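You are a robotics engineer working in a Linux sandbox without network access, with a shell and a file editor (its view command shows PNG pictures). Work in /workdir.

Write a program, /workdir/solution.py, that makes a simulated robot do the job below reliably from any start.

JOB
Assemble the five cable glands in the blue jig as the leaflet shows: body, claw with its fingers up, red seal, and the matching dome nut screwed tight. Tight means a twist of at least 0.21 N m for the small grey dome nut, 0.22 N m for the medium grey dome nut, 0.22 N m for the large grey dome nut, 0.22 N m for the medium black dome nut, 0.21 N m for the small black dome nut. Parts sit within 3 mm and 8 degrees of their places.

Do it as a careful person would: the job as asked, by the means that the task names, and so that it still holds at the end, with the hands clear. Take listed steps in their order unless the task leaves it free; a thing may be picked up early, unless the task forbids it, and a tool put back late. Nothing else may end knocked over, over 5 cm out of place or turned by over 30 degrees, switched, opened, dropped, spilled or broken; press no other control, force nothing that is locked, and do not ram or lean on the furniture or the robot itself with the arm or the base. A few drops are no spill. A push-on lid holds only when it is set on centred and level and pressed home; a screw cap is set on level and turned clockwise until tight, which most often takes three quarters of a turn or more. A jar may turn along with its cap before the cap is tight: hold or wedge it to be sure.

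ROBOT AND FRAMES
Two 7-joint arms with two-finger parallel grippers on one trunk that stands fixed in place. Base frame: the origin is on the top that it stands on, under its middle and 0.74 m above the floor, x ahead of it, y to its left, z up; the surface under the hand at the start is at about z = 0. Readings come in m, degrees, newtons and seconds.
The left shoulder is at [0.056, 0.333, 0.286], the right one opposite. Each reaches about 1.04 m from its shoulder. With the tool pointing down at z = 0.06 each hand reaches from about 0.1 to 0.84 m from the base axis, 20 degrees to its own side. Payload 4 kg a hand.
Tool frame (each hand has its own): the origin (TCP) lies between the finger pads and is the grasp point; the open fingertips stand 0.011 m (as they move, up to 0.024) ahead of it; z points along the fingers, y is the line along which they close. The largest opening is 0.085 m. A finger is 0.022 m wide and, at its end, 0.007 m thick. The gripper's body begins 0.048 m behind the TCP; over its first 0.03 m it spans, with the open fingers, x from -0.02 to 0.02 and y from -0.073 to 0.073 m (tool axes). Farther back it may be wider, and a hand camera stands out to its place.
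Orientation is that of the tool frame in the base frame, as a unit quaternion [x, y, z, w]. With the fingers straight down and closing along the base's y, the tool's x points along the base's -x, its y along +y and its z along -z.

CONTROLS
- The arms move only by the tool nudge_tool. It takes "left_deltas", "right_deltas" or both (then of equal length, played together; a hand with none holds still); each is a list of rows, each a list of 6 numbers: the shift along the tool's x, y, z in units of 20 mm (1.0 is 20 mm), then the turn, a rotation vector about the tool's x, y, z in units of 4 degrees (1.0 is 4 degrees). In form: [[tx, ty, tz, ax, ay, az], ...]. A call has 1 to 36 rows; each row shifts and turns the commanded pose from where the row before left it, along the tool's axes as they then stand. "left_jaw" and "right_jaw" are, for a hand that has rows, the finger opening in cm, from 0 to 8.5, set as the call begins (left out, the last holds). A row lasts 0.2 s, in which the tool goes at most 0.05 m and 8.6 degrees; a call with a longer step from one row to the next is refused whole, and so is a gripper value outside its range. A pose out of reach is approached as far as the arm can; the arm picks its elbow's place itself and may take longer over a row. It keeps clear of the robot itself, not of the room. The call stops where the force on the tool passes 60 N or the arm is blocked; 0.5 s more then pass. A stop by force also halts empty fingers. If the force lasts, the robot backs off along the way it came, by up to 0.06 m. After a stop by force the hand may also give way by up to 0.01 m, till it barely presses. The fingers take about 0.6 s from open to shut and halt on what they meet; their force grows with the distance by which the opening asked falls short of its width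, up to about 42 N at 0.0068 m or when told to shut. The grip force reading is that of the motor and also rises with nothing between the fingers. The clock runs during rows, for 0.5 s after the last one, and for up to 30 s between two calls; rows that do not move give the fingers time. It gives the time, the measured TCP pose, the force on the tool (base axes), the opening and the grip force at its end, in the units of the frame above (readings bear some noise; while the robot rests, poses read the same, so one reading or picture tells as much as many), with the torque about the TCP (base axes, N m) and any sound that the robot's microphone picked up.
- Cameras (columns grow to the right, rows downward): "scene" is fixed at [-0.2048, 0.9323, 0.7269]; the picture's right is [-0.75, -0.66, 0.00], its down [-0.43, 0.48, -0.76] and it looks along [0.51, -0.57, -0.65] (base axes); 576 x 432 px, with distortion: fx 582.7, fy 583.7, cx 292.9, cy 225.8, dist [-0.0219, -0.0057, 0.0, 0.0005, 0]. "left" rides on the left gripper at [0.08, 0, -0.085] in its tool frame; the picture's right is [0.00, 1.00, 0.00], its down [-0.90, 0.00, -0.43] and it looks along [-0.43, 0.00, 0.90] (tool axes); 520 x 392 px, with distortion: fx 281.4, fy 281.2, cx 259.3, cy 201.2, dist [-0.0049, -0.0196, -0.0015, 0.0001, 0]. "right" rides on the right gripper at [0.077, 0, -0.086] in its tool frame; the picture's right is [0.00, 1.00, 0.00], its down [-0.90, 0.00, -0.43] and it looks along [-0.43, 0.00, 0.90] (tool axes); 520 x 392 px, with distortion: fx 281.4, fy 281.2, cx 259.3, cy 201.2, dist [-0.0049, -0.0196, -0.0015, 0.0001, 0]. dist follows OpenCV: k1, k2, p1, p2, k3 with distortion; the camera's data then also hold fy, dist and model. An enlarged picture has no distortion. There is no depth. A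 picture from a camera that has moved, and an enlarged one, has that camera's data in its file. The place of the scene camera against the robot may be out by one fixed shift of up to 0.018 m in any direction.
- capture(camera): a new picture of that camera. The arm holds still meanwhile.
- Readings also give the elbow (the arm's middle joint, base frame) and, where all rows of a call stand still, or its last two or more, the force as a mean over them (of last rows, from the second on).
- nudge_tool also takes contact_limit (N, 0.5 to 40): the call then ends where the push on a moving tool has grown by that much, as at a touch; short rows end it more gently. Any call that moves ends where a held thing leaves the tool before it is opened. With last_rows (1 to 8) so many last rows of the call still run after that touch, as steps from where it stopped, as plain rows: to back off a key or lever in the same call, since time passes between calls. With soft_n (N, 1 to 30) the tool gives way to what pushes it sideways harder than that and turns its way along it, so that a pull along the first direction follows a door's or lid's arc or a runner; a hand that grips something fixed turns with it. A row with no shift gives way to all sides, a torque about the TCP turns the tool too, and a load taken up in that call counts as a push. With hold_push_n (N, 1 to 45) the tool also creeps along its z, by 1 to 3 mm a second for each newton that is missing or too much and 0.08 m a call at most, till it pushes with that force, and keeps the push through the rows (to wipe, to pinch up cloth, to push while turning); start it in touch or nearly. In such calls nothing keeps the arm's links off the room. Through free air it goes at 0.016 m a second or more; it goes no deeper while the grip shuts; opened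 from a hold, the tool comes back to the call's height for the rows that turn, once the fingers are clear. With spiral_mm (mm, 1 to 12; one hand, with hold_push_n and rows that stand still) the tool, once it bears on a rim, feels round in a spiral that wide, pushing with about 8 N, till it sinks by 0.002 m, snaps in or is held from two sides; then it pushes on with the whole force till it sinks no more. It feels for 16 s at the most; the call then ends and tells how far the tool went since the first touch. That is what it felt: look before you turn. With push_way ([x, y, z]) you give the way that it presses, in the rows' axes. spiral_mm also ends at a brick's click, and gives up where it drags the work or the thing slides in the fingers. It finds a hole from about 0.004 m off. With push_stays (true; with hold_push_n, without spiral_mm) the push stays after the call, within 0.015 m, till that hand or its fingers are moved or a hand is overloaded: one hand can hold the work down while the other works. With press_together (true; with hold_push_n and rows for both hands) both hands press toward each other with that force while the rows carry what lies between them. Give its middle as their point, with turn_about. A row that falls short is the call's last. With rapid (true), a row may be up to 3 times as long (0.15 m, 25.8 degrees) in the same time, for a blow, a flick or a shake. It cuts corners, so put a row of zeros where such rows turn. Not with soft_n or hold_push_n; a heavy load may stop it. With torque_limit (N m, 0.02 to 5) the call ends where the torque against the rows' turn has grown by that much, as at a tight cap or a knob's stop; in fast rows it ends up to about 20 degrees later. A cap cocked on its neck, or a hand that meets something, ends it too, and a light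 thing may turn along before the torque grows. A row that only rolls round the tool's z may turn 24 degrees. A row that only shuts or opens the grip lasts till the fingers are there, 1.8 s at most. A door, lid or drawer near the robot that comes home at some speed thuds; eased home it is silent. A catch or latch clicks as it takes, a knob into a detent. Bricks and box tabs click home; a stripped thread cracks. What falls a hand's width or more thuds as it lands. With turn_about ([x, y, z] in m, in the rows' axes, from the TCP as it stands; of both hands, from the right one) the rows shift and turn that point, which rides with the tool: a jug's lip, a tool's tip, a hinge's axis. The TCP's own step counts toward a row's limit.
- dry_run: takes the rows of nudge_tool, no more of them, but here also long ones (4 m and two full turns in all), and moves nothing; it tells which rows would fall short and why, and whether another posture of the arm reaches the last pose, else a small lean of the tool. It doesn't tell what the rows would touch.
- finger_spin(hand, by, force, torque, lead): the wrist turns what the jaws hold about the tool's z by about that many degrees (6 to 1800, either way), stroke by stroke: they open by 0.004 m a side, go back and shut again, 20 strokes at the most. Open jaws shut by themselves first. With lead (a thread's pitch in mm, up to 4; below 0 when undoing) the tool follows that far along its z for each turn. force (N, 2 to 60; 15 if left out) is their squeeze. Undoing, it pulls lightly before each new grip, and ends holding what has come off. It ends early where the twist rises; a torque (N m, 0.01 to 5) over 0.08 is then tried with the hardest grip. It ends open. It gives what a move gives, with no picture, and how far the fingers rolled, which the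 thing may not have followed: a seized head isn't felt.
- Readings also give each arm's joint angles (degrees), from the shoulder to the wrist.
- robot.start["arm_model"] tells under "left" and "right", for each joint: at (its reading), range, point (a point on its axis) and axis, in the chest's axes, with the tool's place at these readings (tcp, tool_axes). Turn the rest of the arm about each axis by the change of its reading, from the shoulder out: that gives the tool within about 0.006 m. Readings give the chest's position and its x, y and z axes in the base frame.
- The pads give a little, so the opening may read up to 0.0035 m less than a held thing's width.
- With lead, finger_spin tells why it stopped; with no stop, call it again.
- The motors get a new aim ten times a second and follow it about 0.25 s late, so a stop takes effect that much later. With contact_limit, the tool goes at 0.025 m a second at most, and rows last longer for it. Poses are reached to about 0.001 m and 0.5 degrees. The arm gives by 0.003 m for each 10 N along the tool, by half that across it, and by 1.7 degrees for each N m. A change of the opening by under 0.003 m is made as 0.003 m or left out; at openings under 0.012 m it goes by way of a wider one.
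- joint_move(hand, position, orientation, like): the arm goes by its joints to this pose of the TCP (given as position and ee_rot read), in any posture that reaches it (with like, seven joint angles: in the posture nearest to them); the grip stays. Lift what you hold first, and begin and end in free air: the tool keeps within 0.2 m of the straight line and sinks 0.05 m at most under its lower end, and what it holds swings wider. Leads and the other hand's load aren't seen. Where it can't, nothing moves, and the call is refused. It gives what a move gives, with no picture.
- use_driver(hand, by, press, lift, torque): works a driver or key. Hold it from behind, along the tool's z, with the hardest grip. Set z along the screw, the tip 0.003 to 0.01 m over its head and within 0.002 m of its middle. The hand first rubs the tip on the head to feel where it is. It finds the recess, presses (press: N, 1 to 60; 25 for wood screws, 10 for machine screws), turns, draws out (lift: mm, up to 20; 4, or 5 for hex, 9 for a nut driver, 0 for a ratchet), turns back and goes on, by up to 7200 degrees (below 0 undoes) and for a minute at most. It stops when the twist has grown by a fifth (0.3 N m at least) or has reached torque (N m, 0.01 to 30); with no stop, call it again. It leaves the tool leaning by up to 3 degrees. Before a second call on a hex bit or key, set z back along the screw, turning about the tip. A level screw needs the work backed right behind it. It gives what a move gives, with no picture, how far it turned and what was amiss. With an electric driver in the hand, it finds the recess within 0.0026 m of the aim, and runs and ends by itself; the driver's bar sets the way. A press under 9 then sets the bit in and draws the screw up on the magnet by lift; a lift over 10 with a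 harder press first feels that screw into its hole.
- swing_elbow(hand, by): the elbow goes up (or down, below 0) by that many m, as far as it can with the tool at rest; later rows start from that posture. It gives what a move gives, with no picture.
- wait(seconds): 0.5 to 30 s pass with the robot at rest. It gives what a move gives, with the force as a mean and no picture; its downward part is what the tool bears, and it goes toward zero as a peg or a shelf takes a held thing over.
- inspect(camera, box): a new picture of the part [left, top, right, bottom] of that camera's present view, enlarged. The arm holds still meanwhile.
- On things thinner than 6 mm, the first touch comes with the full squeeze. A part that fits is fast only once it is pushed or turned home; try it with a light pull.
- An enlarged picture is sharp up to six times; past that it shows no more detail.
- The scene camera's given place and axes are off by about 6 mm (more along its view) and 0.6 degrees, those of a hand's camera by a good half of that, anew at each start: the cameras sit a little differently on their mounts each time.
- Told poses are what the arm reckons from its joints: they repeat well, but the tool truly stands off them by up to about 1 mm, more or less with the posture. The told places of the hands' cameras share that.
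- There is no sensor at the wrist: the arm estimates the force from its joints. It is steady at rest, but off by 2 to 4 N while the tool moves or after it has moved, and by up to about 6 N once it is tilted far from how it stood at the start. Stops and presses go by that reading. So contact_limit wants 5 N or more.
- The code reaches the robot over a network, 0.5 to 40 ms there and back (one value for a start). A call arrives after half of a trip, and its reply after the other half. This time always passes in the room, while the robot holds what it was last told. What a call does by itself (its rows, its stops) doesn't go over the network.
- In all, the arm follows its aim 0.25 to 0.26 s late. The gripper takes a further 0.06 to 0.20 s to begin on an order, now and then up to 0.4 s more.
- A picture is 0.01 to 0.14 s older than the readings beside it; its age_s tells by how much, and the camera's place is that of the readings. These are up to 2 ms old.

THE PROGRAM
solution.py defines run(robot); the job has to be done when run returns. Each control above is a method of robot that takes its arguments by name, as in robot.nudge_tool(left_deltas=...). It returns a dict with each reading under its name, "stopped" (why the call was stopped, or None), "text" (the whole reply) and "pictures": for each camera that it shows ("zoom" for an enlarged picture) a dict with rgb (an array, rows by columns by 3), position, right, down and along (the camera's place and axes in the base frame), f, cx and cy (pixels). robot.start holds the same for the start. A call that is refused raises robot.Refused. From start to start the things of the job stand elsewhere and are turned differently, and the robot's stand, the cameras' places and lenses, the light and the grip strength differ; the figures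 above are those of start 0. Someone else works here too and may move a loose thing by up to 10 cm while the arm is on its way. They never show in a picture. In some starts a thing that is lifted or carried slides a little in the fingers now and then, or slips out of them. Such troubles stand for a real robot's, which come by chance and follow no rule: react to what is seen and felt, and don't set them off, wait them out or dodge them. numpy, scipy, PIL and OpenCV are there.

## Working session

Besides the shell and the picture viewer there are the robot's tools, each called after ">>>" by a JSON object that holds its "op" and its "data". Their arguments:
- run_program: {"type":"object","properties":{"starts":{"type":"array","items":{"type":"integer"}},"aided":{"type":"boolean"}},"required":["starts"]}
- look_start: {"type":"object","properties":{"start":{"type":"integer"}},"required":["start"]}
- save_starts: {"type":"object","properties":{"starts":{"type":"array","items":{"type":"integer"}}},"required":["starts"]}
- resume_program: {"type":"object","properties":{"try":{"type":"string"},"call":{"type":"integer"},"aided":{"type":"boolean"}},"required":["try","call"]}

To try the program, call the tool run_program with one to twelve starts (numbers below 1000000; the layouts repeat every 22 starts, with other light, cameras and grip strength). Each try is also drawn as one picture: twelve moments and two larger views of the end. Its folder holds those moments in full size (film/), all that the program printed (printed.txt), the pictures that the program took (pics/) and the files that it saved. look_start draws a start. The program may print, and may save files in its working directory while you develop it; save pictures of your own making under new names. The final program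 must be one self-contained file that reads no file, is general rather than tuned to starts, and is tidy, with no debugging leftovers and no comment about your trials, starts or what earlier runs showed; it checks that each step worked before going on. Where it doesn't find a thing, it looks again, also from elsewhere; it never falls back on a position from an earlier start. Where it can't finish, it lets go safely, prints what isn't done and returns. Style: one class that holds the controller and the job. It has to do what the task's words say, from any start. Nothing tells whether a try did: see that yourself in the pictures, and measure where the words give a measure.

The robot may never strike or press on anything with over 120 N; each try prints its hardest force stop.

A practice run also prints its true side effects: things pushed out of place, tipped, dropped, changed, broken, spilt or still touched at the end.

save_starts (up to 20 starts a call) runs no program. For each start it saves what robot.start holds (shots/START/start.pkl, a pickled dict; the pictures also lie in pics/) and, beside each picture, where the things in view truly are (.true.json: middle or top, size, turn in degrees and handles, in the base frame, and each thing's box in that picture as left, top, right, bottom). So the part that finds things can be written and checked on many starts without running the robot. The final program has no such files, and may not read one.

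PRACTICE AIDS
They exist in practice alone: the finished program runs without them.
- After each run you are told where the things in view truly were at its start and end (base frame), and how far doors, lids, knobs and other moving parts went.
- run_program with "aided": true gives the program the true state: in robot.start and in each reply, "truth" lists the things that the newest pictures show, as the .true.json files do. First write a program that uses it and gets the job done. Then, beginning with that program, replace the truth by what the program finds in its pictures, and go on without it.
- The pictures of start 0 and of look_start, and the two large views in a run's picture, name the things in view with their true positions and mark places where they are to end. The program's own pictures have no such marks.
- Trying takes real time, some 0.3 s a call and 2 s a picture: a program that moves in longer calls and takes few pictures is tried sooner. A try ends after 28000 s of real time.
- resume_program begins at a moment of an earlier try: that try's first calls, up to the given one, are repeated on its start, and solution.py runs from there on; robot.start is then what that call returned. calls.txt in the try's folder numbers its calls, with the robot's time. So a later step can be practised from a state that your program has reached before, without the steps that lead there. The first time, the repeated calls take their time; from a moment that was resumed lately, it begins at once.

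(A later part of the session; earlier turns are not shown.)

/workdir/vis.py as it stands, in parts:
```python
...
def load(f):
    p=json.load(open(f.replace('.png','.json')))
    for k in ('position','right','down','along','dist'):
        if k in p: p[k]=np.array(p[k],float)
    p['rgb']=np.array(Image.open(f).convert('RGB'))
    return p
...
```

>>> {"op": "run_program", "data": {"starts": [1,2,3,5,6,7]}}

```text
start 1: the program ran to its end; ended at 19 s after 11 calls; force stops 0; side effects: none; picture: runs/013_start1/film.png
truly, at the start (base frame, m): small grey gland body middle [0.442, 0.634, 0.015], turned -70.0 degrees; small claw middle [0.463, 0.709, 0.009], turned -36.0 degrees; small seal middle [0.464, 0.174, 0.008], turned -141.0 degrees; medium grey gland body middle [0.448, 0.459, 0.015], turned 59.0 degrees; medium claw middle [0.316, 0.686, 0.009], turned -162.0 degrees; medium seal middle [0.339, 0.207, 0.008], turned 51.0 degrees; large grey gland body middle [0.356, 0.438, 0.015], turned -131.0 degrees; large claw middle [0.137, 0.709, 0.009], turned 145.0 degrees; medium black gland body middle [0.15, 0.389, 0.015], turned -127.0 degrees; medium claw middle [0.432, 0.533, 0.009], turned -58.0 degrees; medium seal middle [0.197, 0.582, 0.008], turned -16.0 degrees; small black gland body middle [0.564, 0.203, 0.015], turned 42.0 degrees; small claw middle [0.384, 0.733, 0.009], turned 94.0 degrees; small seal middle [0.047, 0.439, 0.008], turned 5.0 degrees; small grey dome nut middle [0.088, 0.628, 0.012], turned 166.0 degrees; medium grey dome nut middle [0.438, 0.233, 0.012], turned -19.0 degrees
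truly, at the end (base frame, m): small grey gland body middle [0.442, 0.634, 0.015], turned -70.0 degrees; small claw middle [0.463, 0.709, 0.009], turned -36.0 degrees; small seal middle [0.464, 0.174, 0.008], turned -141.0 degrees; medium grey gland body middle [0.448, 0.459, 0.015], turned 59.0 degrees; medium claw middle [0.316, 0.686, 0.009], turned -162.0 degrees; medium seal middle [0.339, 0.207, 0.008], turned 51.0 degrees; large grey gland body middle [0.356, 0.438, 0.015], turned -131.0 degrees; large claw middle [0.137, 0.709, 0.009], turned 145.0 degrees; medium black gland body middle [0.15, 0.389, 0.015], turned -127.0 degrees; medium claw middle [0.432, 0.533, 0.009], turned -58.0 degrees; medium seal middle [0.197, 0.582, 0.008], turned -16.0 degrees; small black gland body middle [0.564, 0.203, 0.015], turned 42.0 degrees; small claw middle [0.384, 0.733, 0.009], turned 94.0 degrees; small seal middle [0.047, 0.439, 0.008], turned 5.0 degrees; small grey dome nut middle [0.088, 0.628, 0.012], turned 166.0 degrees; medium grey dome nut middle [0.438, 0.233, 0.012], turned -19.0 degrees
begin 3946.3790953159332 2002
go [0.2064 0.7815 0.2621] t 4.5 z 0.2624 err [ 0.6 -0.1  0.3] [0. 0. 0.] F [1.1, -1.8, -2.2] T [0.32, 0.19, -0.09] w 0.0851 g 0.1 J [-58, 25, 22, 84, -10, 73, -99]  
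go [0.2064 0.7815 0.2421] t 9.1 z 0.2421 err [0.1 0.  0. ] [-0.1  0.   0. ] F [-0.2, -0.9, 0.8] T [0.22, -0.05, 0.04] w 0.0851 g 0.2 J [-58, 26, 22, 86, -10, 70, -99]  
go [0.2064 0.7815 0.2621] t 13.6 z 0.262 err [-0.1 -0.2 -0.1] [0. 0. 0.] F [1.2, -2.1, -1.6] T [0.4, 0.19, -0.05] w 0.0851 g 0.0 J [-58, 25, 22, 84, -10, 73, -99]  
go [0.2064 0.7815 0.2421] t 18.1 z 0.2423 err [ 0.  -0.1  0.2] [-0.1  0.   0. ] F [1.9, -0.7, -1.6] T [0.21, 0.31, -0.11] w 0.0851 g 0.1 J [-58, 26, 22, 86, -10, 70, -99]  
moves 13.531559467315674 18.1
pics 1.8930585384368896
zooms 1.5019750595092773 3963.305688381195 19.2

start 2: the program ran to its end; ended at 20 s after 11 calls; force stops 0; side effects: none; picture: runs/013_start2/film.png
truly, at the start (base frame, m): small grey gland body middle [0.366, 0.384, 0.015], turned 6.0 degrees; small claw middle [0.008, 0.718, 0.009], turned -51.0 degrees; small seal middle [0.4, 0.281, 0.008], turned -27.0 degrees; medium grey gland body middle [0.44, 0.641, 0.015], turned 142.0 degrees; medium claw middle [0.151, 0.284, 0.009], turned 169.0 degrees; medium seal middle [0.364, 0.642, 0.008], turned 103.0 degrees; large grey gland body middle [0.352, 0.542, 0.015], turned -147.0 degrees; large claw middle [0.113, 0.482, 0.009], turned 64.0 degrees; large seal middle [0.194, 0.436, 0.008], turned -129.0 degrees; medium black gland body middle [0.119, 0.582, 0.015], turned -172.0 degrees; medium claw middle [0.096, 0.66, 0.009], turned 176.0 degrees; medium seal middle [0.198, 0.526, 0.008], turned 67.0 degrees; small black gland body middle [0.238, 0.281, 0.015], turned 5.0 degrees; small claw middle [0.185, 0.617, 0.009], turned -113.0 degrees; small seal middle [0.379, 0.327, 0.008], turned 106.0 degrees; small grey dome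 nut middle [0.164, 0.742, 0.012], turned 119.0 degrees
truly, at the end (base frame, m): small grey gland body middle [0.366, 0.384, 0.015], turned 6.0 degrees; small claw middle [0.008, 0.718, 0.009], turned -51.0 degrees; small seal middle [0.4, 0.281, 0.008], turned -27.0 degrees; medium grey gland body middle [0.44, 0.641, 0.015], turned 142.0 degrees; medium claw middle [0.151, 0.284, 0.009], turned 169.0 degrees; medium seal middle [0.364, 0.642, 0.008], turned 103.0 degrees; large grey gland body middle [0.352, 0.542, 0.015], turned -147.0 degrees; large claw middle [0.113, 0.482, 0.009], turned 64.0 degrees; large seal middle [0.194, 0.436, 0.008], turned -129.0 degrees; medium black gland body middle [0.119, 0.582, 0.015], turned -172.0 degrees; medium claw middle [0.096, 0.66, 0.009], turned 176.0 degrees; medium seal middle [0.198, 0.526, 0.008], turned 67.0 degrees; small black gland body middle [0.238, 0.281, 0.015], turned 5.0 degrees; small claw middle [0.185, 0.617, 0.009], turned -113.0 degrees; small seal middle [0.379, 0.327, 0.008], turned 106.0 degrees; small grey dome nut middle [0.164, 0.742, 0.012], turned 119.0 degrees
begin 3947.0682656764984 2010
go [0.4412 0.6103 0.3078] t 4.6 z 0.308 err [-0.2 -0.6  0.2] [0.1 0.  0. ] F [0.9, -0.5, -1.8] T [0.16, 0.35, -0.09] w 0.0852 g 0.1 J [-22, 23, 22, 78, -9, 80, -136]  
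go [0.4412 0.6103 0.2878] t 9.1 z 0.2875 err [ 0.3 -0.4 -0.3] [-0.   0.1  0. ] F [1.3, -0.5, 0.6] T [0.22, 0.33, -0.1] w 0.0852 g 0.3 J [-22, 24, 22, 81, -9, 77, -136]  
go [0.4412 0.6103 0.3078] t 13.7 z 0.3086 err [ 0.2 -0.2  0.8] [0.1 0.  0. ] F [1.4, 0.0, -1.1] T [0.1, 0.23, -0.11] w 0.0852 g 0.0 J [-22, 23, 23, 78, -9, 80, -136]  
go [0.4412 0.6103 0.2878] t 18.2 z 0.288 err [ 0.5 -0.2  0.2] [-0.   0.1  0. ] F [1.8, -0.2, -0.8] T [0.12, 0.37, -0.06] w 0.0852 g 0.2 J [-22, 24, 23, 81, -9, 77, -135]  
moves 15.642283201217651 18.2
pics 1.9885632991790771
zooms 1.5647165775299072 3966.263828754425 19.6

start 3: the program ran to its end; ended at 19 s after 11 calls; force stops 0; side effects: none; picture: runs/013_start3/film.png
truly, at the start (base frame, m): small grey gland body middle [0.38, 0.223, 0.015], turned -176.0 degrees; small claw middle [0.348, 0.504, 0.009], turned -126.0 degrees; small seal middle [0.38, 0.079, 0.008], turned -103.0 degrees; medium grey gland body middle [0.281, 0.548, 0.015], turned -95.0 degrees; medium claw middle [0.123, 0.269, 0.009], turned -20.0 degrees; medium seal middle [0.186, 0.248, 0.008], turned -133.0 degrees; large grey gland body middle [0.174, 0.375, 0.015], turned -130.0 degrees; large claw middle [0.403, 0.555, 0.009], turned 66.0 degrees; large seal middle [0.042, 0.117, 0.008], turned -137.0 degrees; medium black gland body middle [0.377, 0.4, 0.015], turned -158.0 degrees; medium seal middle [0.169, 0.165, 0.008], turned 108.0 degrees; small black gland body middle [0.401, 0.161, 0.015], turned 150.0 degrees; small claw middle [0.193, 0.101, 0.009], turned -27.0 degrees; small seal middle [0.42, 0.018, 0.008], turned 133.0 degrees; small grey dome nut middle [0.455, 0.37, 0.012], turned -77.0 degrees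; medium grey dome nut middle [0.491, 0.021, 0.012], turned 32.0 degrees
truly, at the end (base frame, m): small grey gland body middle [0.38, 0.223, 0.015], turned -176.0 degrees; small claw middle [0.348, 0.504, 0.009], turned -126.0 degrees; small seal middle [0.38, 0.079, 0.008], turned -103.0 degrees; medium grey gland body middle [0.281, 0.548, 0.015], turned -95.0 degrees; medium claw middle [0.123, 0.269, 0.009], turned -20.0 degrees; medium seal middle [0.186, 0.248, 0.008], turned -133.0 degrees; large grey gland body middle [0.174, 0.375, 0.015], turned -130.0 degrees; large claw middle [0.403, 0.555, 0.009], turned 66.0 degrees; large seal middle [0.042, 0.117, 0.008], turned -137.0 degrees; medium black gland body middle [0.377, 0.4, 0.015], turned -158.0 degrees; medium seal middle [0.169, 0.165, 0.008], turned 108.0 degrees; small black gland body middle [0.401, 0.161, 0.015], turned 150.0 degrees; small claw middle [0.193, 0.101, 0.009], turned -27.0 degrees; small seal middle [0.42, 0.018, 0.008], turned 133.0 degrees; small grey dome nut middle [0.455, 0.37, 0.012], turned -77.0 degrees; medium grey dome nut middle [0.491, 0.021, 0.012], turned 32.0 degrees
begin 3923.294142484665 1978
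go [0.4123 0.5124 0.3027] t 4.6 z 0.3029 err [-0.4  0.1  0.2] [0. 0. 0.] F [0.8, -0.5, 0.3] T [0.14, 0.17, -0.13] w 0.0851 g 0.1 J [-7, 13, 26, 93, -6, 75, -146]  
go [0.4123 0.5124 0.2827] t 9.1 z 0.2829 err [0.1 0.1 0.2] [0. 0. 0.] F [-0.1, -1.2, 1.7] T [0.19, -0.06, -0.03] w 0.0851 g 0.0 J [-7, 14, 26, 96, -6, 72, -145]  
go [0.4123 0.5124 0.3027] t 13.6 z 0.3024 err [-0.3  0.  -0.3] [0. 0. 0.] F [1.1, -0.4, 0.3] T [0.06, 0.2, -0.1] w 0.0851 g 0.2 J [-7, 13, 26, 93, -6, 75, -146]  
go [0.4123 0.5124 0.2827] t 18.1 z 0.2827 err [0.3 0.1 0. ] [0. 0. 0.] F [0.7, -1.6, 0.2] T [0.26, 0.08, 0.04] w 0.0851 g 0.0 J [-7, 14, 26, 96, -6, 72, -145]  
moves 12.289520502090454 18.1
pics 1.9663012027740479
zooms 1.4530272483825684 3939.002991437912 19.2

start 5: the program ran to its end; ended at 19 s after 11 calls; force stops 0; side effects: none; picture: runs/013_start5/film.png
truly, at the start (base frame, m): small grey gland body middle [0.201, 0.55, 0.015], turned 137.0 degrees; small claw middle [0.127, 0.529, 0.009], turned 69.0 degrees; medium grey gland body middle [0.345, 0.753, 0.015], turned 25.0 degrees; medium claw middle [0.394, 0.337, 0.009], turned -119.0 degrees; medium seal middle [0.092, 0.681, 0.008], turned -85.0 degrees; large grey gland body middle [0.364, 0.511, 0.015], turned 77.0 degrees; large claw middle [0.115, 0.618, 0.009], turned 96.0 degrees; large seal middle [0.348, 0.267, 0.008], turned 135.0 degrees; medium black gland body middle [0.379, 0.631, 0.015], turned -90.0 degrees; medium claw middle [0.152, 0.7, 0.009], turned 58.0 degrees; medium seal middle [0.032, 0.44, 0.008], turned -64.0 degrees; small black gland body middle [0.209, 0.268, 0.015], turned -86.0 degrees; small claw middle [0.143, 0.183, 0.009], turned -101.0 degrees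; small seal middle [0.195, 0.355, 0.008], turned 120.0 degrees; small grey dome nut middle [0.449, 0.679, 0.012], turned -87.0 degrees; medium grey dome nut middle [0.425, 0.27, 0.012], turned -56.0 degrees
truly, at the end (base frame, m): small grey gland body middle [0.201, 0.55, 0.015], turned 137.0 degrees; small claw middle [0.127, 0.529, 0.009], turned 69.0 degrees; medium grey gland body middle [0.345, 0.753, 0.015], turned 25.0 degrees; medium claw middle [0.394, 0.337, 0.009], turned -119.0 degrees; medium seal middle [0.092, 0.681, 0.008], turned -85.0 degrees; large grey gland body middle [0.364, 0.511, 0.015], turned 77.0 degrees; large claw middle [0.115, 0.618, 0.009], turned 96.0 degrees; large seal middle [0.348, 0.267, 0.008], turned 135.0 degrees; medium black gland body middle [0.379, 0.631, 0.015], turned -90.0 degrees; medium claw middle [0.152, 0.7, 0.009], turned 58.0 degrees; medium seal middle [0.032, 0.44, 0.008], turned -64.0 degrees; small black gland body middle [0.209, 0.268, 0.015], turned -86.0 degrees; small claw middle [0.143, 0.183, 0.009], turned -101.0 degrees; small seal middle [0.195, 0.355, 0.008], turned 120.0 degrees; small grey dome nut middle [0.449, 0.679, 0.012], turned -87.0 degrees; medium grey dome nut middle [0.425, 0.27, 0.012], turned -56.0 degrees
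begin 3924.8784017562866 1994
go [0.203  0.7782 0.3292] t 4.6 z 0.3292 err [ 0.4 -0.3  0. ] [0.1 0.  0. ] F [-0.4, 0.3, -1.3] T [-0.01, -0.09, 0.0] w 0.0851 g 0.0 J [-54, 23, 29, 76, -11, 84, -98]  
go [0.203  0.7782 0.3092] t 9.1 z 0.3091 err [-0.1  0.1 -0.1] [0. 0. 0.] F [1.0, 1.2, 1.1] T [-0.17, 0.06, -0.05] w 0.0851 g 0.0 J [-54, 24, 29, 78, -11, 81, -98]  
go [0.203  0.7782 0.3292] t 13.6 z 0.3293 err [ 0.  -0.1  0.1] [0.1 0.  0. ] F [0.5, 0.5, 0.4] T [-0.09, 0.02, -0.02] w 0.0851 g 0.1 J [-54, 23, 29, 76, -11, 84, -98]  
go [0.203  0.7782 0.3092] t 18.1 z 0.3093 err [ 0.1 -0.2  0.1] [0. 0. 0.] F [1.0, 0.4, 1.8] T [0.05, 0.14, -0.02] w 0.0851 g 0.1 J [-54, 24, 29, 78, -11, 81, -98]  
moves 13.963927268981934 18.1
pics 2.4365851879119873
zooms 1.542891263961792 3942.8218054771423 19.2

start 6: the program ran to its end; ended at 19 s after 11 calls; force stops 0; side effects: none; picture: runs/013_start6/film.png
truly, at the start (base frame, m): small grey gland body middle [0.397, 0.556, 0.015], turned -28.0 degrees; small claw middle [0.082, 0.555, 0.009], turned 76.0 degrees; small seal middle [0.209, 0.253, 0.008], turned -178.0 degrees; medium grey gland body middle [0.311, 0.687, 0.015], turned 109.0 degrees; medium claw middle [0.107, 0.198, 0.009], turned -115.0 degrees; medium seal middle [0.152, 0.392, 0.008], turned -59.0 degrees; large grey gland body middle [0.402, 0.243, 0.015], turned -158.0 degrees; large claw middle [0.117, 0.498, 0.009], turned 132.0 degrees; large seal middle [0.024, 0.198, 0.008], turned -38.0 degrees; medium black gland body middle [0.113, 0.691, 0.015], turned 110.0 degrees; medium claw middle [0.182, 0.623, 0.009], turned -22.0 degrees; medium seal middle [0.207, 0.697, 0.008], turned 123.0 degrees; small black gland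 body middle [0.245, 0.202, 0.015], turned -107.0 degrees; small seal middle [0.471, 0.336, 0.008], turned 167.0 degrees; small grey dome nut middle [0.209, 0.503, 0.012], turned -46.0 degrees; medium grey dome nut middle [0.414, 0.338, 0.012], turned 72.0 degrees
truly, at the end (base frame, m): small grey gland body middle [0.397, 0.556, 0.015], turned -28.0 degrees; small claw middle [0.082, 0.555, 0.009], turned 76.0 degrees; small seal middle [0.209, 0.253, 0.008], turned -178.0 degrees; medium grey gland body middle [0.311, 0.687, 0.015], turned 109.0 degrees; medium claw middle [0.107, 0.198, 0.009], turned -115.0 degrees; medium seal middle [0.152, 0.392, 0.008], turned -59.0 degrees; large grey gland body middle [0.402, 0.243, 0.015], turned -158.0 degrees; large claw middle [0.117, 0.498, 0.009], turned 132.0 degrees; large seal middle [0.024, 0.198, 0.008], turned -38.0 degrees; medium black gland body middle [0.113, 0.691, 0.015], turned 110.0 degrees; medium claw middle [0.182, 0.623, 0.009], turned -22.0 degrees; medium seal middle [0.207, 0.697, 0.008], turned 123.0 degrees; small black gland body middle [0.245, 0.202, 0.015], turned -107.0 degrees; small seal middle [0.471, 0.336, 0.008], turned 167.0 degrees; small grey dome nut middle [0.209, 0.503, 0.012], turned -46.0 degrees; medium grey dome nut middle [0.414, 0.338, 0.012], turned 72.0 degrees
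begin 3922.9438331127167 1969
go [0.0643 0.8013 0.2829] t 4.6 z 0.283 err [-0.1  0.   0.1] [0. 0. 0.] F [0.6, 0.7, 0.2] T [-0.16, 0.01, -0.15] w 0.0851 g 0.0 J [-80, 23, 14, 82, -6, 76, -85]  
go [0.0643 0.8013 0.2629] t 9.1 z 0.2629 err [-0.4 -0.3  0. ] [0. 0. 0.] F [0.5, 1.7, 0.9] T [-0.38, 0.11, 0.2] w 0.0851 g 0.2 J [-80, 24, 14, 84, -6, 72, -85]  
go [0.0643 0.8013 0.2829] t 13.6 z 0.2828 err [-0.4  0.1 -0.1] [0. 0. 0.] F [1.1, 2.0, -0.6] T [-0.35, 0.23, -0.08] w 0.0851 g 0.0 J [-80, 24, 14, 82, -6, 76, -85]  
go [0.0643 0.8013 0.2629] t 18.1 z 0.2628 err [-0.3 -0.4 -0.1] [0. 0. 0.] F [1.9, 1.9, -0.4] T [-0.38, 0.4, 0.11] w 0.0851 g 0.0 J [-80, 24, 15, 84, -6, 72, -85]  
moves 12.930102348327637 18.1
pics 1.8983535766601562
zooms 1.4055109024047852 3939.1777999401093 19.2

start 7: the program ran to its end; ended at 19 s after 11 calls; force stops 0; side effects: none; picture: runs/013_start7/film.png
truly, at the start (base frame, m): small claw middle [0.124, 0.498, 0.009], turned -92.0 degrees; small seal middle [0.367, 0.4, 0.008], turned 61.0 degrees; medium grey gland body middle [0.083, 0.433, 0.015], turned 78.0 degrees; medium claw middle [0.157, 0.272, 0.009], turned -150.0 degrees; medium seal middle [0.381, 0.232, 0.008], turned 25.0 degrees; large grey gland body middle [0.443, 0.568, 0.015], turned 97.0 degrees; large claw middle [0.421, 0.481, 0.009], turned 111.0 degrees; large seal middle [0.229, 0.052, 0.008], turned -87.0 degrees; medium black gland body middle [0.434, 0.15, 0.015], turned 86.0 degrees; medium claw middle [0.232, 0.548, 0.009], turned -102.0 degrees; medium seal middle [0.217, 0.205, 0.008], turned -127.0 degrees; small black gland body middle [0.374, 0.315, 0.015], turned 92.0 degrees; small claw middle [0.361, 0.516, 0.009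], turned -68.0 degrees; small seal middle [0.016, 0.209, 0.008], turned 136.0 degrees; small grey dome nut middle [0.442, 0.41, 0.012], turned 159.0 degrees; medium grey dome nut middle [0.202, 0.126, 0.012], turned -132.0 degrees
truly, at the end (base frame, m): small claw middle [0.124, 0.498, 0.009], turned -92.0 degrees; small seal middle [0.367, 0.4, 0.008], turned 61.0 degrees; medium grey gland body middle [0.083, 0.433, 0.015], turned 78.0 degrees; medium claw middle [0.157, 0.272, 0.009], turned -150.0 degrees; medium seal middle [0.381, 0.232, 0.008], turned 25.0 degrees; large grey gland body middle [0.443, 0.568, 0.015], turned 97.0 degrees; large claw middle [0.421, 0.481, 0.009], turned 111.0 degrees; large seal middle [0.229, 0.052, 0.008], turned -87.0 degrees; medium black gland body middle [0.434, 0.15, 0.015], turned 86.0 degrees; medium claw middle [0.232, 0.548, 0.009], turned -102.0 degrees; medium seal middle [0.217, 0.205, 0.008], turned -127.0 degrees; small black gland body middle [0.374, 0.315, 0.015], turned 92.0 degrees; small claw middle [0.361, 0.516, 0.009], turned -68.0 degrees; small seal middle [0.016, 0.209, 0.008], turned 136.0 degrees; small grey dome nut middle [0.442, 0.41, 0.012], turned 159.0 degrees; medium grey dome nut middle [0.202, 0.126, 0.012], turned -132.0 degrees
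begin 3923.959028482437 1986
go [0.3904 0.4641 0.3498] t 4.6 z 0.3497 err [-0.3  0.3 -0.1] [0. 0. 0.] F [0.3, -1.5, -1.5] T [0.26, 0.09, -0.05] w 0.0851 g 0.2 J [1, 6, 27, 93, -3, 82, -154]  
go [0.3904 0.4641 0.3298] t 9.1 z 0.3304 err [0.  0.5 0.6] [0. 0. 0.] F [0.2, -1.5, -0.1] T [0.28, 0.14, -0.03] w 0.0851 g 0.0 J [1, 7, 27, 96, -3, 78, -154]  
go [0.3904 0.4641 0.3498] t 13.6 z 0.35 err [-0.4  0.4  0.2] [0. 0. 0.] F [-0.5, -0.5, 0.2] T [0.08, -0.01, -0.03] w 0.0851 g 0.1 J [1, 6, 27, 93, -3, 82, -154]  
go [0.3904 0.4641 0.3298] t 18.1 z 0.3299 err [ 0.5 -0.2  0.1] [0. 0. 0.] F [1.6, -0.8, 0.1] T [0.13, 0.25, 0.05] w 0.0851 g 0.1 J [1, 7, 27, 96, -3, 78, -154]  
moves 14.945524454116821 18.1
pics 2.3862249851226807
zooms 1.5708272457122803 3942.861605167389 19.4
```

```bash
cd /workdir; grep -h -E "begin|moves|pics|zooms" runs/01[3-8]*/printed.txt
```

```text
begin 3946.3790953159332 2002
moves 13.531559467315674 18.1
pics 1.8930585384368896
zooms 1.5019750595092773 3963.305688381195 19.2
begin 3947.0682656764984 2010
moves 15.642283201217651 18.2
pics 1.9885632991790771
zooms 1.5647165775299072 3966.263828754425 19.6
begin 3923.294142484665 1978
moves 12.289520502090454 18.1
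pics 1.9663012027740479
zooms 1.4530272483825684 3939.002991437912 19.2
begin 3924.8784017562866 1994
moves 13.963927268981934 18.1
pics 2.4365851879119873
zooms 1.542891263961792 3942.8218054771423 19.2
begin 3922.9438331127167 1969
moves 12.930102348327637 18.1
pics 1.8983535766601562
zooms 1.4055109024047852 3939.1777999401093 19.2
begin 3923.959028482437 1986
moves 14.945524454116821 18.1
pics 2.3862249851226807
zooms 1.5708272457122803 3942.861605167389 19.4
```

```bash
cd /workdir; ls runs/009_start0/pics/*.png | head -30; ls runs/003_start4/pics/*.png | head -40; cat mont.py; python3 -c "
import json,glob
for s in range(22):
    T=json.load(open(glob.glob(f'shots/{s}/pics/*scene*.true.json')[0]))
    print(s, type(T), len(T)) if s==0 else None
print(json.dumps(T)[:1500])
"
```

```text
runs/009_start0/pics/000_left.png
runs/009_start0/pics/000_right.png
runs/009_start0/pics/000_scene.png
runs/009_start0/pics/009_zoom.png
runs/009_start0/pics/014_zoom.png
runs/009_start0/pics/017_zoom.png
runs/009_start0/pics/023_zoom.png
runs/009_start0/pics/030_zoom.png
runs/009_start0/pics/036_zoom.png
runs/009_start0/pics/048_zoom.png
runs/009_start0/pics/051_zoom.png
runs/009_start0/pics/056_left.png
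runs/009_start0/pics/057_zoom.png
runs/009_start0/pics/058_zoom.png
runs/009_start0/pics/059_zoom.png
runs/009_start0/pics/067_zoom.png
runs/009_start0/pics/072_zoom.png
runs/003_start4/pics/000_left.png
runs/003_start4/pics/000_right.png
runs/003_start4/pics/000_scene.png
import sys, numpy as np
from PIL import Image
def mont(files, out, cols=3, scale=1.0):
    ims=[Image.open(f).convert('RGB') if isinstance(f,str) else Image.fromarray(f) for f in files]
    if scale!=1: ims=[i.resize((int(i.width*scale),int(i.height*scale)),Image.LANCZOS) for i in ims]
    w=max(i.width for i in ims); h=max(i.height for i in ims)
    rows=(len(ims)+cols-1)//cols
    M=Image.new('RGB',(w*cols,h*rows))
    for k,i in enumerate(ims): M.paste(i,((k%cols)*w,(k//cols)*h))
    M.save(out)
if __name__=='__main__':
    mont(sys.argv[4:],sys.argv[1],int(sys.argv[2]),float(sys.argv[3]))
0 <class 'dict'> 2
{"time_s": 0.0, "things": [{"name": "small grey gland body", "centre": [0.215, 0.618, 0.015], "size": [0.033, 0.038, 0.03], "yaw": 47.0, "tilt": 0, "foot_top_z": [0.0, 0.03], "box": [230, 286, 248, 307]}, {"name": "small claw", "centre": [0.489, 0.738, 0.009], "size": [0.02, 0.02, 0.018], "yaw": -109.0, "tilt": 0, "foot_top_z": [0.0, 0.018], "box": [99, 260, 110, 272]}, {"name": "small seal", "centre": [0.368, 0.353, 0.008], "size": [0.02, 0.02, 0.016], "yaw": 113.0, "tilt": 0, "foot_top_z": [0.0, 0.016], "box": [272, 201, 280, 211]}, {"name": "medium grey gland body", "centre": [0.409, 0.666, 0.015], "size": [0.042, 0.048, 0.03], "yaw": 82.0, "tilt": 0, "foot_top_z": [0.0, 0.03], "box": [144, 253, 169, 274]}, {"name": "medium claw", "centre": [0.163, 0.331, 0.009], "size": [0.029, 0.029, 0.018], "yaw": 71.0, "tilt": 0, "foot_top_z": [0.0, 0.018], "box": [344, 230, 358, 244]}, {"name": "large grey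 gland body", "centre": [0.369, 0.463, 0.015], "size": [0.052, 0.06, 0.03], "yaw": 15.0, "tilt": 0, "foot_top_z": [0.0, 0.03], "box": [229, 214, 256, 236]}, {"name": "large claw", "centre": [0.034, 0.722, 0.009], "size": [0.039, 0.039, 0.018], "yaw": 47.0, "tilt": 0, "foot_top_z": [0.0, 0.018], "box": [259, 378, 284, 406]}, {"name": "large seal", "centre": [0.129, 0.544, 0.008], "size": [0.039, 0.039, 0.016], "yaw": -16.0, "tilt": 0, "foot_top_z": [0.0, 0.016], "box": [290, 289, 310, 308]}, {"name": "medium black gland body", "centre": [0.386, 0.784, 0.015], "size": [0.042, 0.048, 0.
```

```bash
cd /workdir; python3 mont.py /tmp/m.png 3 1 runs/009_start0/pics/{009,014,017,023,030,036,048,051,057,058,067,072}_zoom.png; ls runs/00[4-8]_start4/pics/*.png | wc -l;  ls runs/00[4-6]_start4/pics/*.png | head -50
```

```text
80
runs/004_start4/pics/000_left.png
runs/004_start4/pics/000_right.png
runs/004_start4/pics/000_scene.png
runs/004_start4/pics/001_zoom.png
runs/004_start4/pics/002_zoom.png
runs/004_start4/pics/003_zoom.png
runs/004_start4/pics/004_zoom.png
runs/004_start4/pics/005_zoom.png
runs/004_start4/pics/006_zoom.png
runs/004_start4/pics/007_zoom.png
runs/004_start4/pics/009_left.png
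runs/005_start4/pics/000_left.png
runs/005_start4/pics/000_right.png
runs/005_start4/pics/000_scene.png
runs/005_start4/pics/006_left.png
runs/005_start4/pics/013_left.png
runs/005_start4/pics/014_zoom.png
runs/005_start4/pics/015_zoom.png
runs/005_start4/pics/016_zoom.png
runs/005_start4/pics/017_zoom.png
runs/005_start4/pics/022_left.png
runs/005_start4/pics/023_zoom.png
runs/005_start4/pics/024_zoom.png
runs/005_start4/pics/025_zoom.png
runs/005_start4/pics/031_left.png
runs/005_start4/pics/032_zoom.png
runs/005_start4/pics/033_zoom.png
runs/005_start4/pics/034_zoom.png
runs/006_start4/pics/000_left.png
runs/006_start4/pics/000_right.png
runs/006_start4/pics/000_scene.png
runs/006_start4/pics/003_left.png
runs/006_start4/pics/004_zoom.png
runs/006_start4/pics/005_zoom.png
runs/006_start4/pics/006_zoom.png
runs/006_start4/pics/007_zoom.png
runs/006_start4/pics/008_zoom.png
runs/006_start4/pics/009_zoom.png
runs/006_start4/pics/011_zoom.png
runs/006_start4/pics/012_zoom.png
runs/006_start4/pics/013_zoom.png
runs/006_start4/pics/015_left.png
runs/006_start4/pics/016_zoom.png
runs/006_start4/pics/017_zoom.png
runs/006_start4/pics/018_zoom.png
runs/006_start4/pics/021_left.png
runs/006_start4/pics/022_zoom.png
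runs/006_start4/pics/023_zoom.png
runs/006_start4/pics/024_zoom.png
runs/006_start4/pics/025_zoom.png
```

View /tmp/m.png

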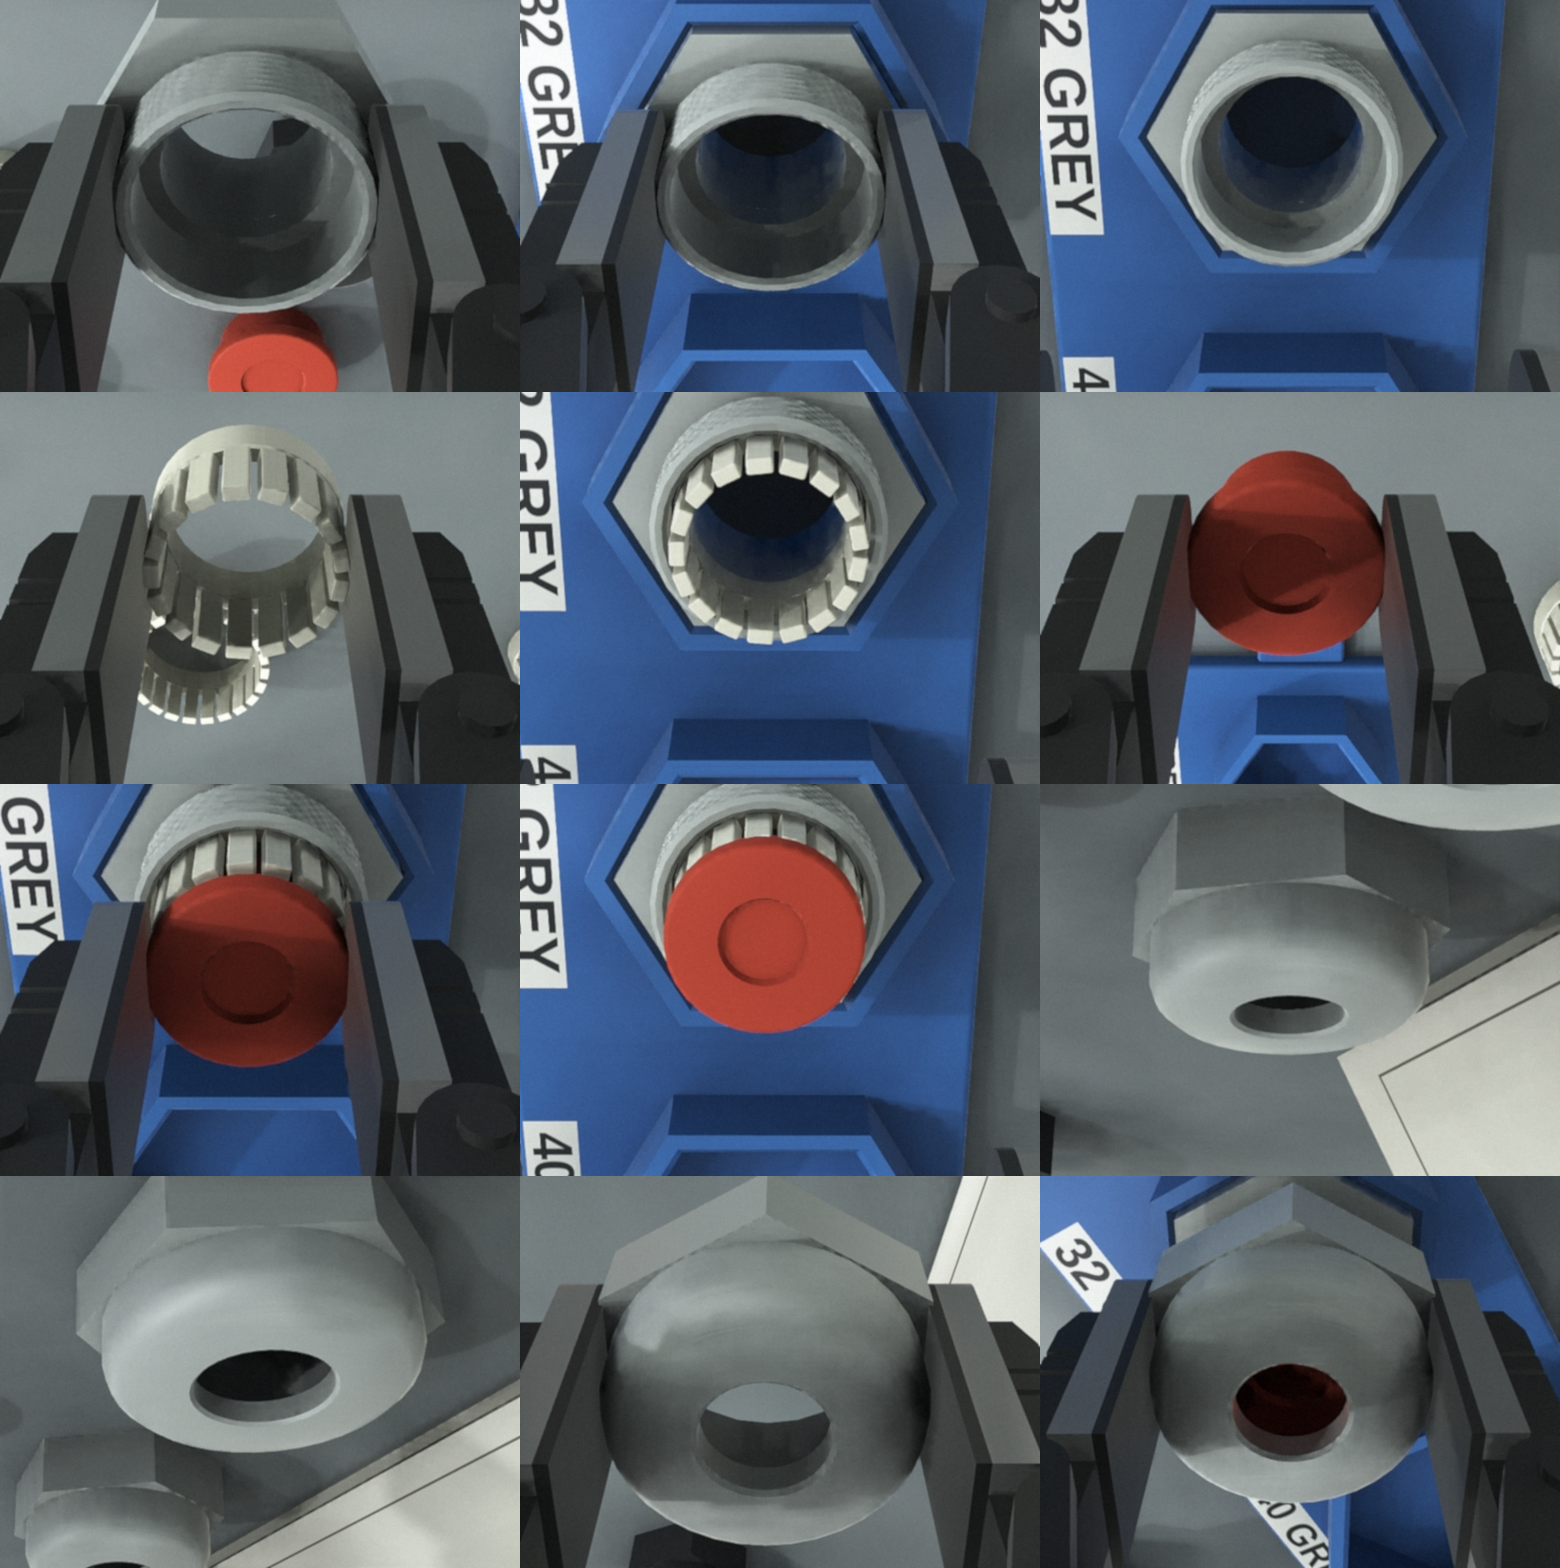

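```bash
cd /workdir; sed -n '/^def run/,$p' runs/009_start0/solution.py; grep -v TRUTH runs/009_start0/printed.txt | cut -c1-150 | head -60; cat runs/009_start0/calls.txt | head -62 | tr '\n' ';'
```

```text
def run(robot):
    b = B(robot); b.park()
    K = (0.2918, 0.4725)
    b.jm([0.25, 0.55, 0.2], ori(90))
    b.pick((0.169, 0.605), 0.018, 0.034)
    p, R = b.over(K, 0.045, 0.034); b.jm(p + [0, 0, 0.05], R); b.go(p, R)
    b.go(p - [0, 0, 0.028], R, contact_limit=8, step=0.004)
    b.zoom([*K, 0.025], 0.045); b.tr('medium grey gland body')
    b.jaw(0.046); b.go(p + [0, 0, 0.06], R)
    b.zoom([*K, 0.025], 0.045); b.tr('medium grey gland body')
    b.pick((0.391, 0.68), 0.0115, 0.028)
    p, R = b.over(K, 0.053, 0.028); b.jm(p + [0, 0, 0.04], R); b.go(p, R)
    b.go(p - [0, 0, 0.022], R, contact_limit=8, step=0.004)
    b.jaw(0.040); b.go(p + [0, 0, 0.06], R)
    b.zoom([*K, 0.035], 0.04); b.tr('medium claw')
    b.pick((0.29, 0.676), 0.0105, 0.029, squeeze=0.006)
    p, R = b.over(K, 0.059, 0.029); b.jm(p + [0, 0, 0.04], R); b.go(p, R)
    for i in range(7):
        b.go(b.P - [0, 0, 0.002], R)
    b.zoom([*K, 0.04], 0.04); b.tr('medium seal')
    b.jaw(0.041); b.go(p + [0, 0, 0.06], R)
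    b.zoom([*K, 0.04], 0.04); b.tr('medium seal')
    b.jaw(0.085)
    b.jm([0.37, 0.252, 0.15], ori(0, 0))
    b.jm([0.40, 0.252, 0.10], ori(172, 45) @ Rot.from_rotvec([0,0,0]).as_matrix()) if 0 else None
    b.jm([0.39, 0.36, 0.09], ori(120, -35))
    robot.capture(camera='left')
    b.zoom([0.458, 0.252, 0.012], 0.04); b.zoom([0.437, 0.332, 0.012], 0.045); b.zoom([0.356, 0.16, 0.015], 0.04)
    b.jm([0.39, 0.30, 0.15], ori(100, 0))
    b.pick((0.458, 0.252), 0.005, 0.042, yaw=102, squeeze=0.006, gap=0.016); b.tr('medium grey dome')
    p, R = b.over(K, 0.056, 0.042, yaw=60); b.jm(p + [0, 0, 0.04], R); b.go(p, R)
    b.go(p - [0, 0, 0.03], R, contact_limit=8, step=0.004)
    b.zoom([*K, 0.04], 0.045); b.tr('medium grey dome'); b.tr('medium seal')
park [0.3693, -0.3302, 0.3505] [3.8, -0.4, 4.0, 98.9, 0.1, 81.5, 90.3] 3.0
jm [0.25 0.55 0.2 ] like [-49, 6, 0, 122, 0, 52, -41] t 6.7 z 0.1995 err [ 0.2 -0.2 -0.5] [0. 0. 0.] F [-0.8, -0.6, -0.9] T [-0.01, -0.27, -0.01] w 0.
jm [0.169 0.605 0.121] like [-69, 16, 0, 129, 0, 35, -21] t 8.4 z 0.1206 err [-0.3  0.3 -0.7] [-0.1 -0.1  0.2] F [0.4, -0.2, 0.8] T [-0.04, 0.02, -0.0
go [0.169  0.605  0.0413] t 9.8 z 0.0409 err [-0.1 -0.2 -0.4] [-0.2  0.   0.2] F [-1.1, -0.6, -0.2] T [-0.03, -0.24, 0.05] w 0.0464 g 0.1 J [-67, 30, 
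jaw 0.0310 t 10.7 z 0.0411 err [-0.2 -0.2 -0.2] [-0.2 -0.1  0.2] F [-1.0, -0.6, -0.3] T [0.0, -0.22, 0.05] w 0.0344 g 17.0 J [-67, 30, 2, 134, -4, 17,
go [0.169  0.605  0.1213] t 11.8 z 0.1217 err [-0.1  0.   0.4] [-0.2  0.   0.2] F [-1.0, 0.0, -0.9] T [-0.13, -0.26, -0.01] w 0.0344 g 16.6 J [-65, 16
jm [0.292 0.472 0.118] like [-32, 14, 0, 133, 0, 32, -58] t 14.4 z 0.1181 err [ 0.2  0.2 -0.2] [-0.2 -0.1  0. ] F [-0.4, 0.5, -0.9] T [0.03, -0.06, 0.
go [0.2918 0.4725 0.0683] t 15.4 z 0.068 err [ 0.3  0.2 -0.3] [-0.2 -0.1  0.2] F [-1.6, -1.8, 0.1] T [0.07, -0.19, 0.01] w 0.0344 g 16.9 J [-32, 23, 0
go [0.2918 0.4725 0.0403] t 17.4 z 0.0471 err [ 0.3 -0.6  0. ] [-0.2 -0.1  0.2] F [-0.5, -1.2, 1.1] T [-0.07, -0.21, 0.02] w 0.0344 g 17.4 J [-32, 27,
jaw 0.0460 t 18.3 z 0.047 err [-0.4  0.1 -0.1] [-0.2 -0.1  0.2] F [-0.3, -0.9, 0.4] T [0.04, -0.1, -0.07] w 0.046 g 0.1 J [-32, 27, 0, 138, -1, 15, -5
go [0.2918 0.4725 0.1283] t 19.5 z 0.1281 err [-0.3  0.3 -0.2] [-0.2 -0.2  0.2] F [-0.6, -0.2, -1.0] T [0.0, 0.06, 0.0] w 0.046 g 0.1 J [-31, 13, 2, 1
jm [0.391 0.68  0.115] like [-47, 35, 0, 95, 0, 49, -43] t 21.9 z 0.1152 err [-0.3  0.1 -0.2] [-0.3  0.   0.2] F [-1.0, -1.0, -0.4] T [0.09, -0.18, 0.
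go [0.391  0.68   0.0354] t 23.4 z 0.0351 err [ 0.1 -0.3 -0.3] [0.  0.3 0.1] F [0.2, -1.7, 0.9] T [0.09, -0.09, 0.06] w 0.04 g 0.1 J [-45, 43, 2, 99, 
jaw 0.0250 t 24.3 z 0.0352 err [ 0.2 -0.2 -0.2] [0.  0.3 0.1] F [0.7, -1.2, 1.3] T [0.01, -0.03, -0.01] w 0.0284 g 17.2 J [-45, 43, 2, 99, -2, 38, -42
go [0.391  0.68   0.1154] t 25.4 z 0.1158 err [ 0.5 -0.3  0.4] [0.  0.3 0.1] F [-0.2, -0.8, -2.3] T [-0.11, -0.05, -0.1] w 0.0284 g 16.9 J [-45, 35, 3
jm [0.292 0.472 0.117] like [-32, 15, 0, 133, 0, 32, -58] t 27.9 z 0.1169 err [0.1 0.1 0. ] [0.  0.3 0.1] F [0.3, 1.2, 1.3] T [-0.21, 0.06, 0.02] w 0.
go [0.2918 0.4725 0.0769] t 28.8 z 0.0764 err [-0.3 -0.3 -0.5] [0.  0.3 0.1] F [-1.2, -0.6, 0.3] T [-0.07, -0.13, -0.03] w 0.0284 g 17.2 J [-31, 22, 1
go [0.2918 0.4725 0.0549] t 30.6 z 0.0605 err [ 0.5 -0.3  0. ] [0.1 0.1 0.1] F [-1.3, -0.4, 1.5] T [-0.2, -0.14, 0.11] w 0.0284 g 16.7 J [-31, 24, 1, 
jaw 0.0400 t 31.6 z 0.0604 err [ 0.5 -0.3 -0.1] [0.1 0.1 0.1] F [-1.3, -0.4, 1.5] T [-0.19, -0.14, 0.11] w 0.0396 g 0.0 J [-31, 24, 1, 137, -1, 18, -5
go [0.2918 0.4725 0.1369] t 32.7 z 0.1379 err [-0.4 -0.5  1. ] [ 0.2 -0.   0.2] F [-0.1, 0.7, -1.4] T [-0.18, -0.11, -0.07] w 0.0396 g 0.0 J [-30, 11,
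jm [0.29  0.676 0.114] like [-57, 29, 0, 109, 0, 43, -33] t 34.7 z 0.114 err [-0.1  0.8 -0.3] [0.1 0.1 0.1] F [0.1, -0.6, -0.9] T [0.06, 0.01, 0.03] w
go [0.29   0.676  0.0343] t 36.1 z 0.0338 err [-0.1  0.  -0.5] [0.1 0.2 0.1] F [-1.6, -0.6, 0.4] T [-0.09, -0.21, 0.08] w 0.0396 g 0.0 J [-55, 38, 2, 
jaw 0.0230 t 37.0 z 0.0338 err [-0.1  0.  -0.5] [0.1 0.2 0.1] F [-1.6, -0.2, 0.3] T [-0.14, -0.19, 0.11] w 0.0276 g 20.2 J [-55, 38, 2, 112, -2, 30, -
go [0.29   0.676  0.1143] t 38.1 z 0.1151 err [ 0.  -0.1  0.8] [0.2 0.1 0.1] F [-2.4, -0.3, -1.1] T [-0.04, -0.47, -0.03] w 0.0276 g 19.6 J [-54, 28, 
jm [0.292 0.472 0.123] like [-32, 14, 0, 133, 0, 33, -58] t 40.2 z 0.1226 err [-0.4 -0.5 -0.2] [0.1 0.1 0.1] F [-1.2, 1.0, 1.0] T [-0.1, -0.23, -0.11]
go [0.2918 0.4725 0.0828] t 41.1 z 0.0831 err [ 0.1 -0.4  0.3] [0.1 0.2 0.2] F [0.1, -0.5, 0.2] T [-0.12, -0.04, 0.13] w 0.0276 g 19.5 J [-30, 20, 2, 
go [0.2918 0.4725 0.0808] t 41.9 z 0.0809 err [ 0.3 -0.4  0.1] [0.1 0.1 0.2] F [-0.4, -0.9, 0.5] T [0.03, -0.06, 0.08] w 0.0276 g 20.1 J [-30, 21, 2, 
go [0.2918 0.4725 0.0788] t 42.6 z 0.0787 err [ 0.  -0.6 -0.1] [0.1 0.2 0.2] F [-0.7, -0.9, 0.7] T [0.08, -0.1, 0.08] w 0.0276 g 19.9 J [-30, 21, 2, 1
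go [0.2918 0.4725 0.0768] t 43.3 z 0.0764 err [-0.1 -0.6 -0.4] [0.1 0.2 0.2] F [-0.7, -0.8, 0.0] T [0.09, -0.17, 0.13] w 0.0276 g 20.0 J [-30, 21, 2, 
go [0.2918 0.4725 0.0748] t 44.0 z 0.075 err [ 0.2 -0.4  0.2] [0.1 0.1 0.2] F [-0.2, -0.8, -0.5] T [0.1, -0.16, 0.03] w 0.0276 g 20.1 J [-30, 22, 2, 1
go [0.2918 0.4725 0.0728] t 44.8 z 0.0729 err [ 0.3 -0.4  0.1] [0.1 0.2 0.2] F [0.1, -0.7, -0.1] T [0.1, -0.05, -0.02] w 0.0276 g 20.6 J [-30, 22, 2, 
go [0.2918 0.4725 0.0708] t 45.5 z 0.0706 err [ 0.3 -0.5 -0.2] [0.1 0.2 0.2] F [-0.2, 0.0, -0.5] T [-0.1, -0.06, 0.0] w 0.0276 g 19.8 J [-30, 22, 2, 1
go [0.2918 0.4725 0.0688] t 46.2 z 0.0685 err [ 0.3 -0.5 -0.3] [0.1 0.2 0.2] F [0.0, 0.0, 0.4] T [-0.11, -0.16, 0.07] w 0.0276 g 20.0 J [-30, 23, 2, 1
jaw 0.0410 t 47.2 z 0.0685 err [ 0.2 -0.6 -0.3] [0.1 0.2 0.2] F [0.1, 0.1, 0.5] T [-0.12, -0.15, 0.07] w 0.0416 g 0.0 J [-30, 23, 2, 137, -2, 20, -56]
go [0.2918 0.4725 0.1428] t 48.3 z 0.143 err [-0.5  0.1  0.2] [0.2 0.1 0.2] F [-0.1, -0.5, -1.3] T [0.01, 0.0, -0.06] w 0.0412 g 0.2 J [-28, 10, 4, 13
jaw 0.0850 t 49.5 z 0.1427 err [-0.3  0.2 -0.1] [0.1 0.1 0.2] F [-0.2, -0.6, -1.1] T [0.02, -0.02, -0.06] w 0.0852 g 0.0 J [-29, 11, 4, 131, -1, 38, -
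jm [0.37  0.252 0.15 ] like [14, 15, 0, 123, 0, 42, -14] t 52.4 z 0.1501 err [ 0.1 -0.3  0.1] [0.5 0.  0.1] F [-0.7, 1.0, -0.1] T [-0.14, -0.11, 0.0] 
jm [0.39 0.36 0.09] like [-37, 31, 0, 133, -63, 40, -25] t 56.3 z 0.0898 err [ 0.  -0.1 -0.2] [-0.   0.1  0.1] F [0.9, -1.5, -0.4] T [0.09, 0.2, -0.2]
jm [0.39 0.3  0.15] like [5, 16, 0, 121, 0, 43, -105] t 61.2 z 0.1495 err [-0.4 -0.1 -0.5] [-0.1 -0.2 -0. ] F [-1.4, -0.9, -0.1] T [0.09, -0.35, -0.06
jm [0.458 0.252 0.107] like [11, 29, 0, 111, 0, 41, -113] t 62.5 z 0.1064 err [-0.4  0.  -1. ] [ 0.3  0.4 -0.1] F [-1.5, 0.2, -0.7] T [-0.11, -0.11, 0
go [0.458  0.252  0.0274] t 63.8 z 0.0274 err [ 0.4 -0.2  0. ] [ 0.2  0.3 -0.1] F [-0.6, -0.9, 1.1] T [0.04, -0.3, -0.01] w 0.0584 g 0.0 J [12, 38, 2,
jaw 0.0360 t 65.4 z 0.0278 err [ 0.1 -0.1  0.4] [-0.2 -0.  -0.1] F [0.2, -0.8, -0.7] T [0.04, -0.08, -0.07] w 0.042 g 24.5 J [12, 38, 2, 114, -2, 28, 
go [0.458  0.252  0.1074] t 66.6 z 0.1079 err [-0.4 -0.5  0.5] [-0.1 -0.1 -0.2] F [-0.8, -1.0, -1.1] T [-0.02, -0.09, -0.12] w 0.042 g 24.7 J [13, 28,
jm [0.292 0.472 0.118] like [-32, 14, 0, 133, 0, 32, -28] t 71.5 z 0.1185 err [0.4 0.  0.1] [ 0.1 -0.1  0.1] F [1.1, -0.6, -0.1] T [0.13, 0.17, -0.17]
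go [0.2918 0.4725 0.0784] t 72.5 z 0.0782 err [-0.2 -0.6 -0.2] [ 0.1 -0.1  0.1] F [-0.9, -1.0, 0.8] T [0.0, -0.24, 0.01] w 0.042 g 24.5 J [-31, 21, 1,
go [0.2918 0.4725 0.0484] t 74.4 z 0.0602 err [0.6 0.  0. ] [ 0.1 -0.1  0.1] F [-0.7, -0.3, 0.5] T [-0.07, -0.18, -0.06] w 0.042 g 24.7 J [-31, 24, 1,
1 3.0 s joint_move;2 6.7 s joint_move;3 8.4 s joint_move;4 9.8 s nudge_tool;5 10.7 s nudge_tool;6 11.8 s nudge_tool;7 11.8 s inspect;8 14.4 s joint_move;9 15.4 s nudge_tool;10 17.4 s nudge_tool;11 17.4 s inspect;12 18.3 s nudge_tool;13 19.5 s nudge_tool;14 19.5 s inspect;15 21.9 s joint_move;16 23.4 s nudge_tool;17 24.3 s nudge_tool;18 25.4 s nudge_tool;19 25.4 s inspect;20 27.9 s joint_move;21 28.8 s nudge_tool;22 30.6 s nudge_tool;23 31.6 s nudge_tool;24 32.7 s nudge_tool;25 32.7 s inspect;26 34.7 s joint_move;27 36.1 s nudge_tool;28 37.0 s nudge_tool;29 38.1 s nudge_tool;30 38.2 s inspect;31 40.2 s joint_move;32 41.1 s nudge_tool;33 41.9 s nudge_tool;34 42.6 s nudge_tool;35 43.3 s nudge_tool;36 44.0 s nudge_tool;37 44.8 s nudge_tool;38 45.5 s nudge_tool;39 46.2 s nudge_tool;40 46.3 s inspect;41 47.2 s nudge_tool;42 48.3 s nudge_tool;43 48.4 s inspect;44 49.5 s nudge_tool;45 52.4 s joint_move;46 56.3 s joint_move;47 56.4 s capture;48 56.4 s inspect;49 56.4 s inspect;50 56.5 s inspect;51 61.2 s joint_move;52 62.5 s joint_move;53 63.8 s nudge_tool;54 65.4 s nudge_tool;55 66.6 s nudge_tool;56 66.6 s inspect;57 71.5 s joint_move;58 72.5 s nudge_tool;59 74.4 s nudge_tool;60 74.5 s inspect;
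```

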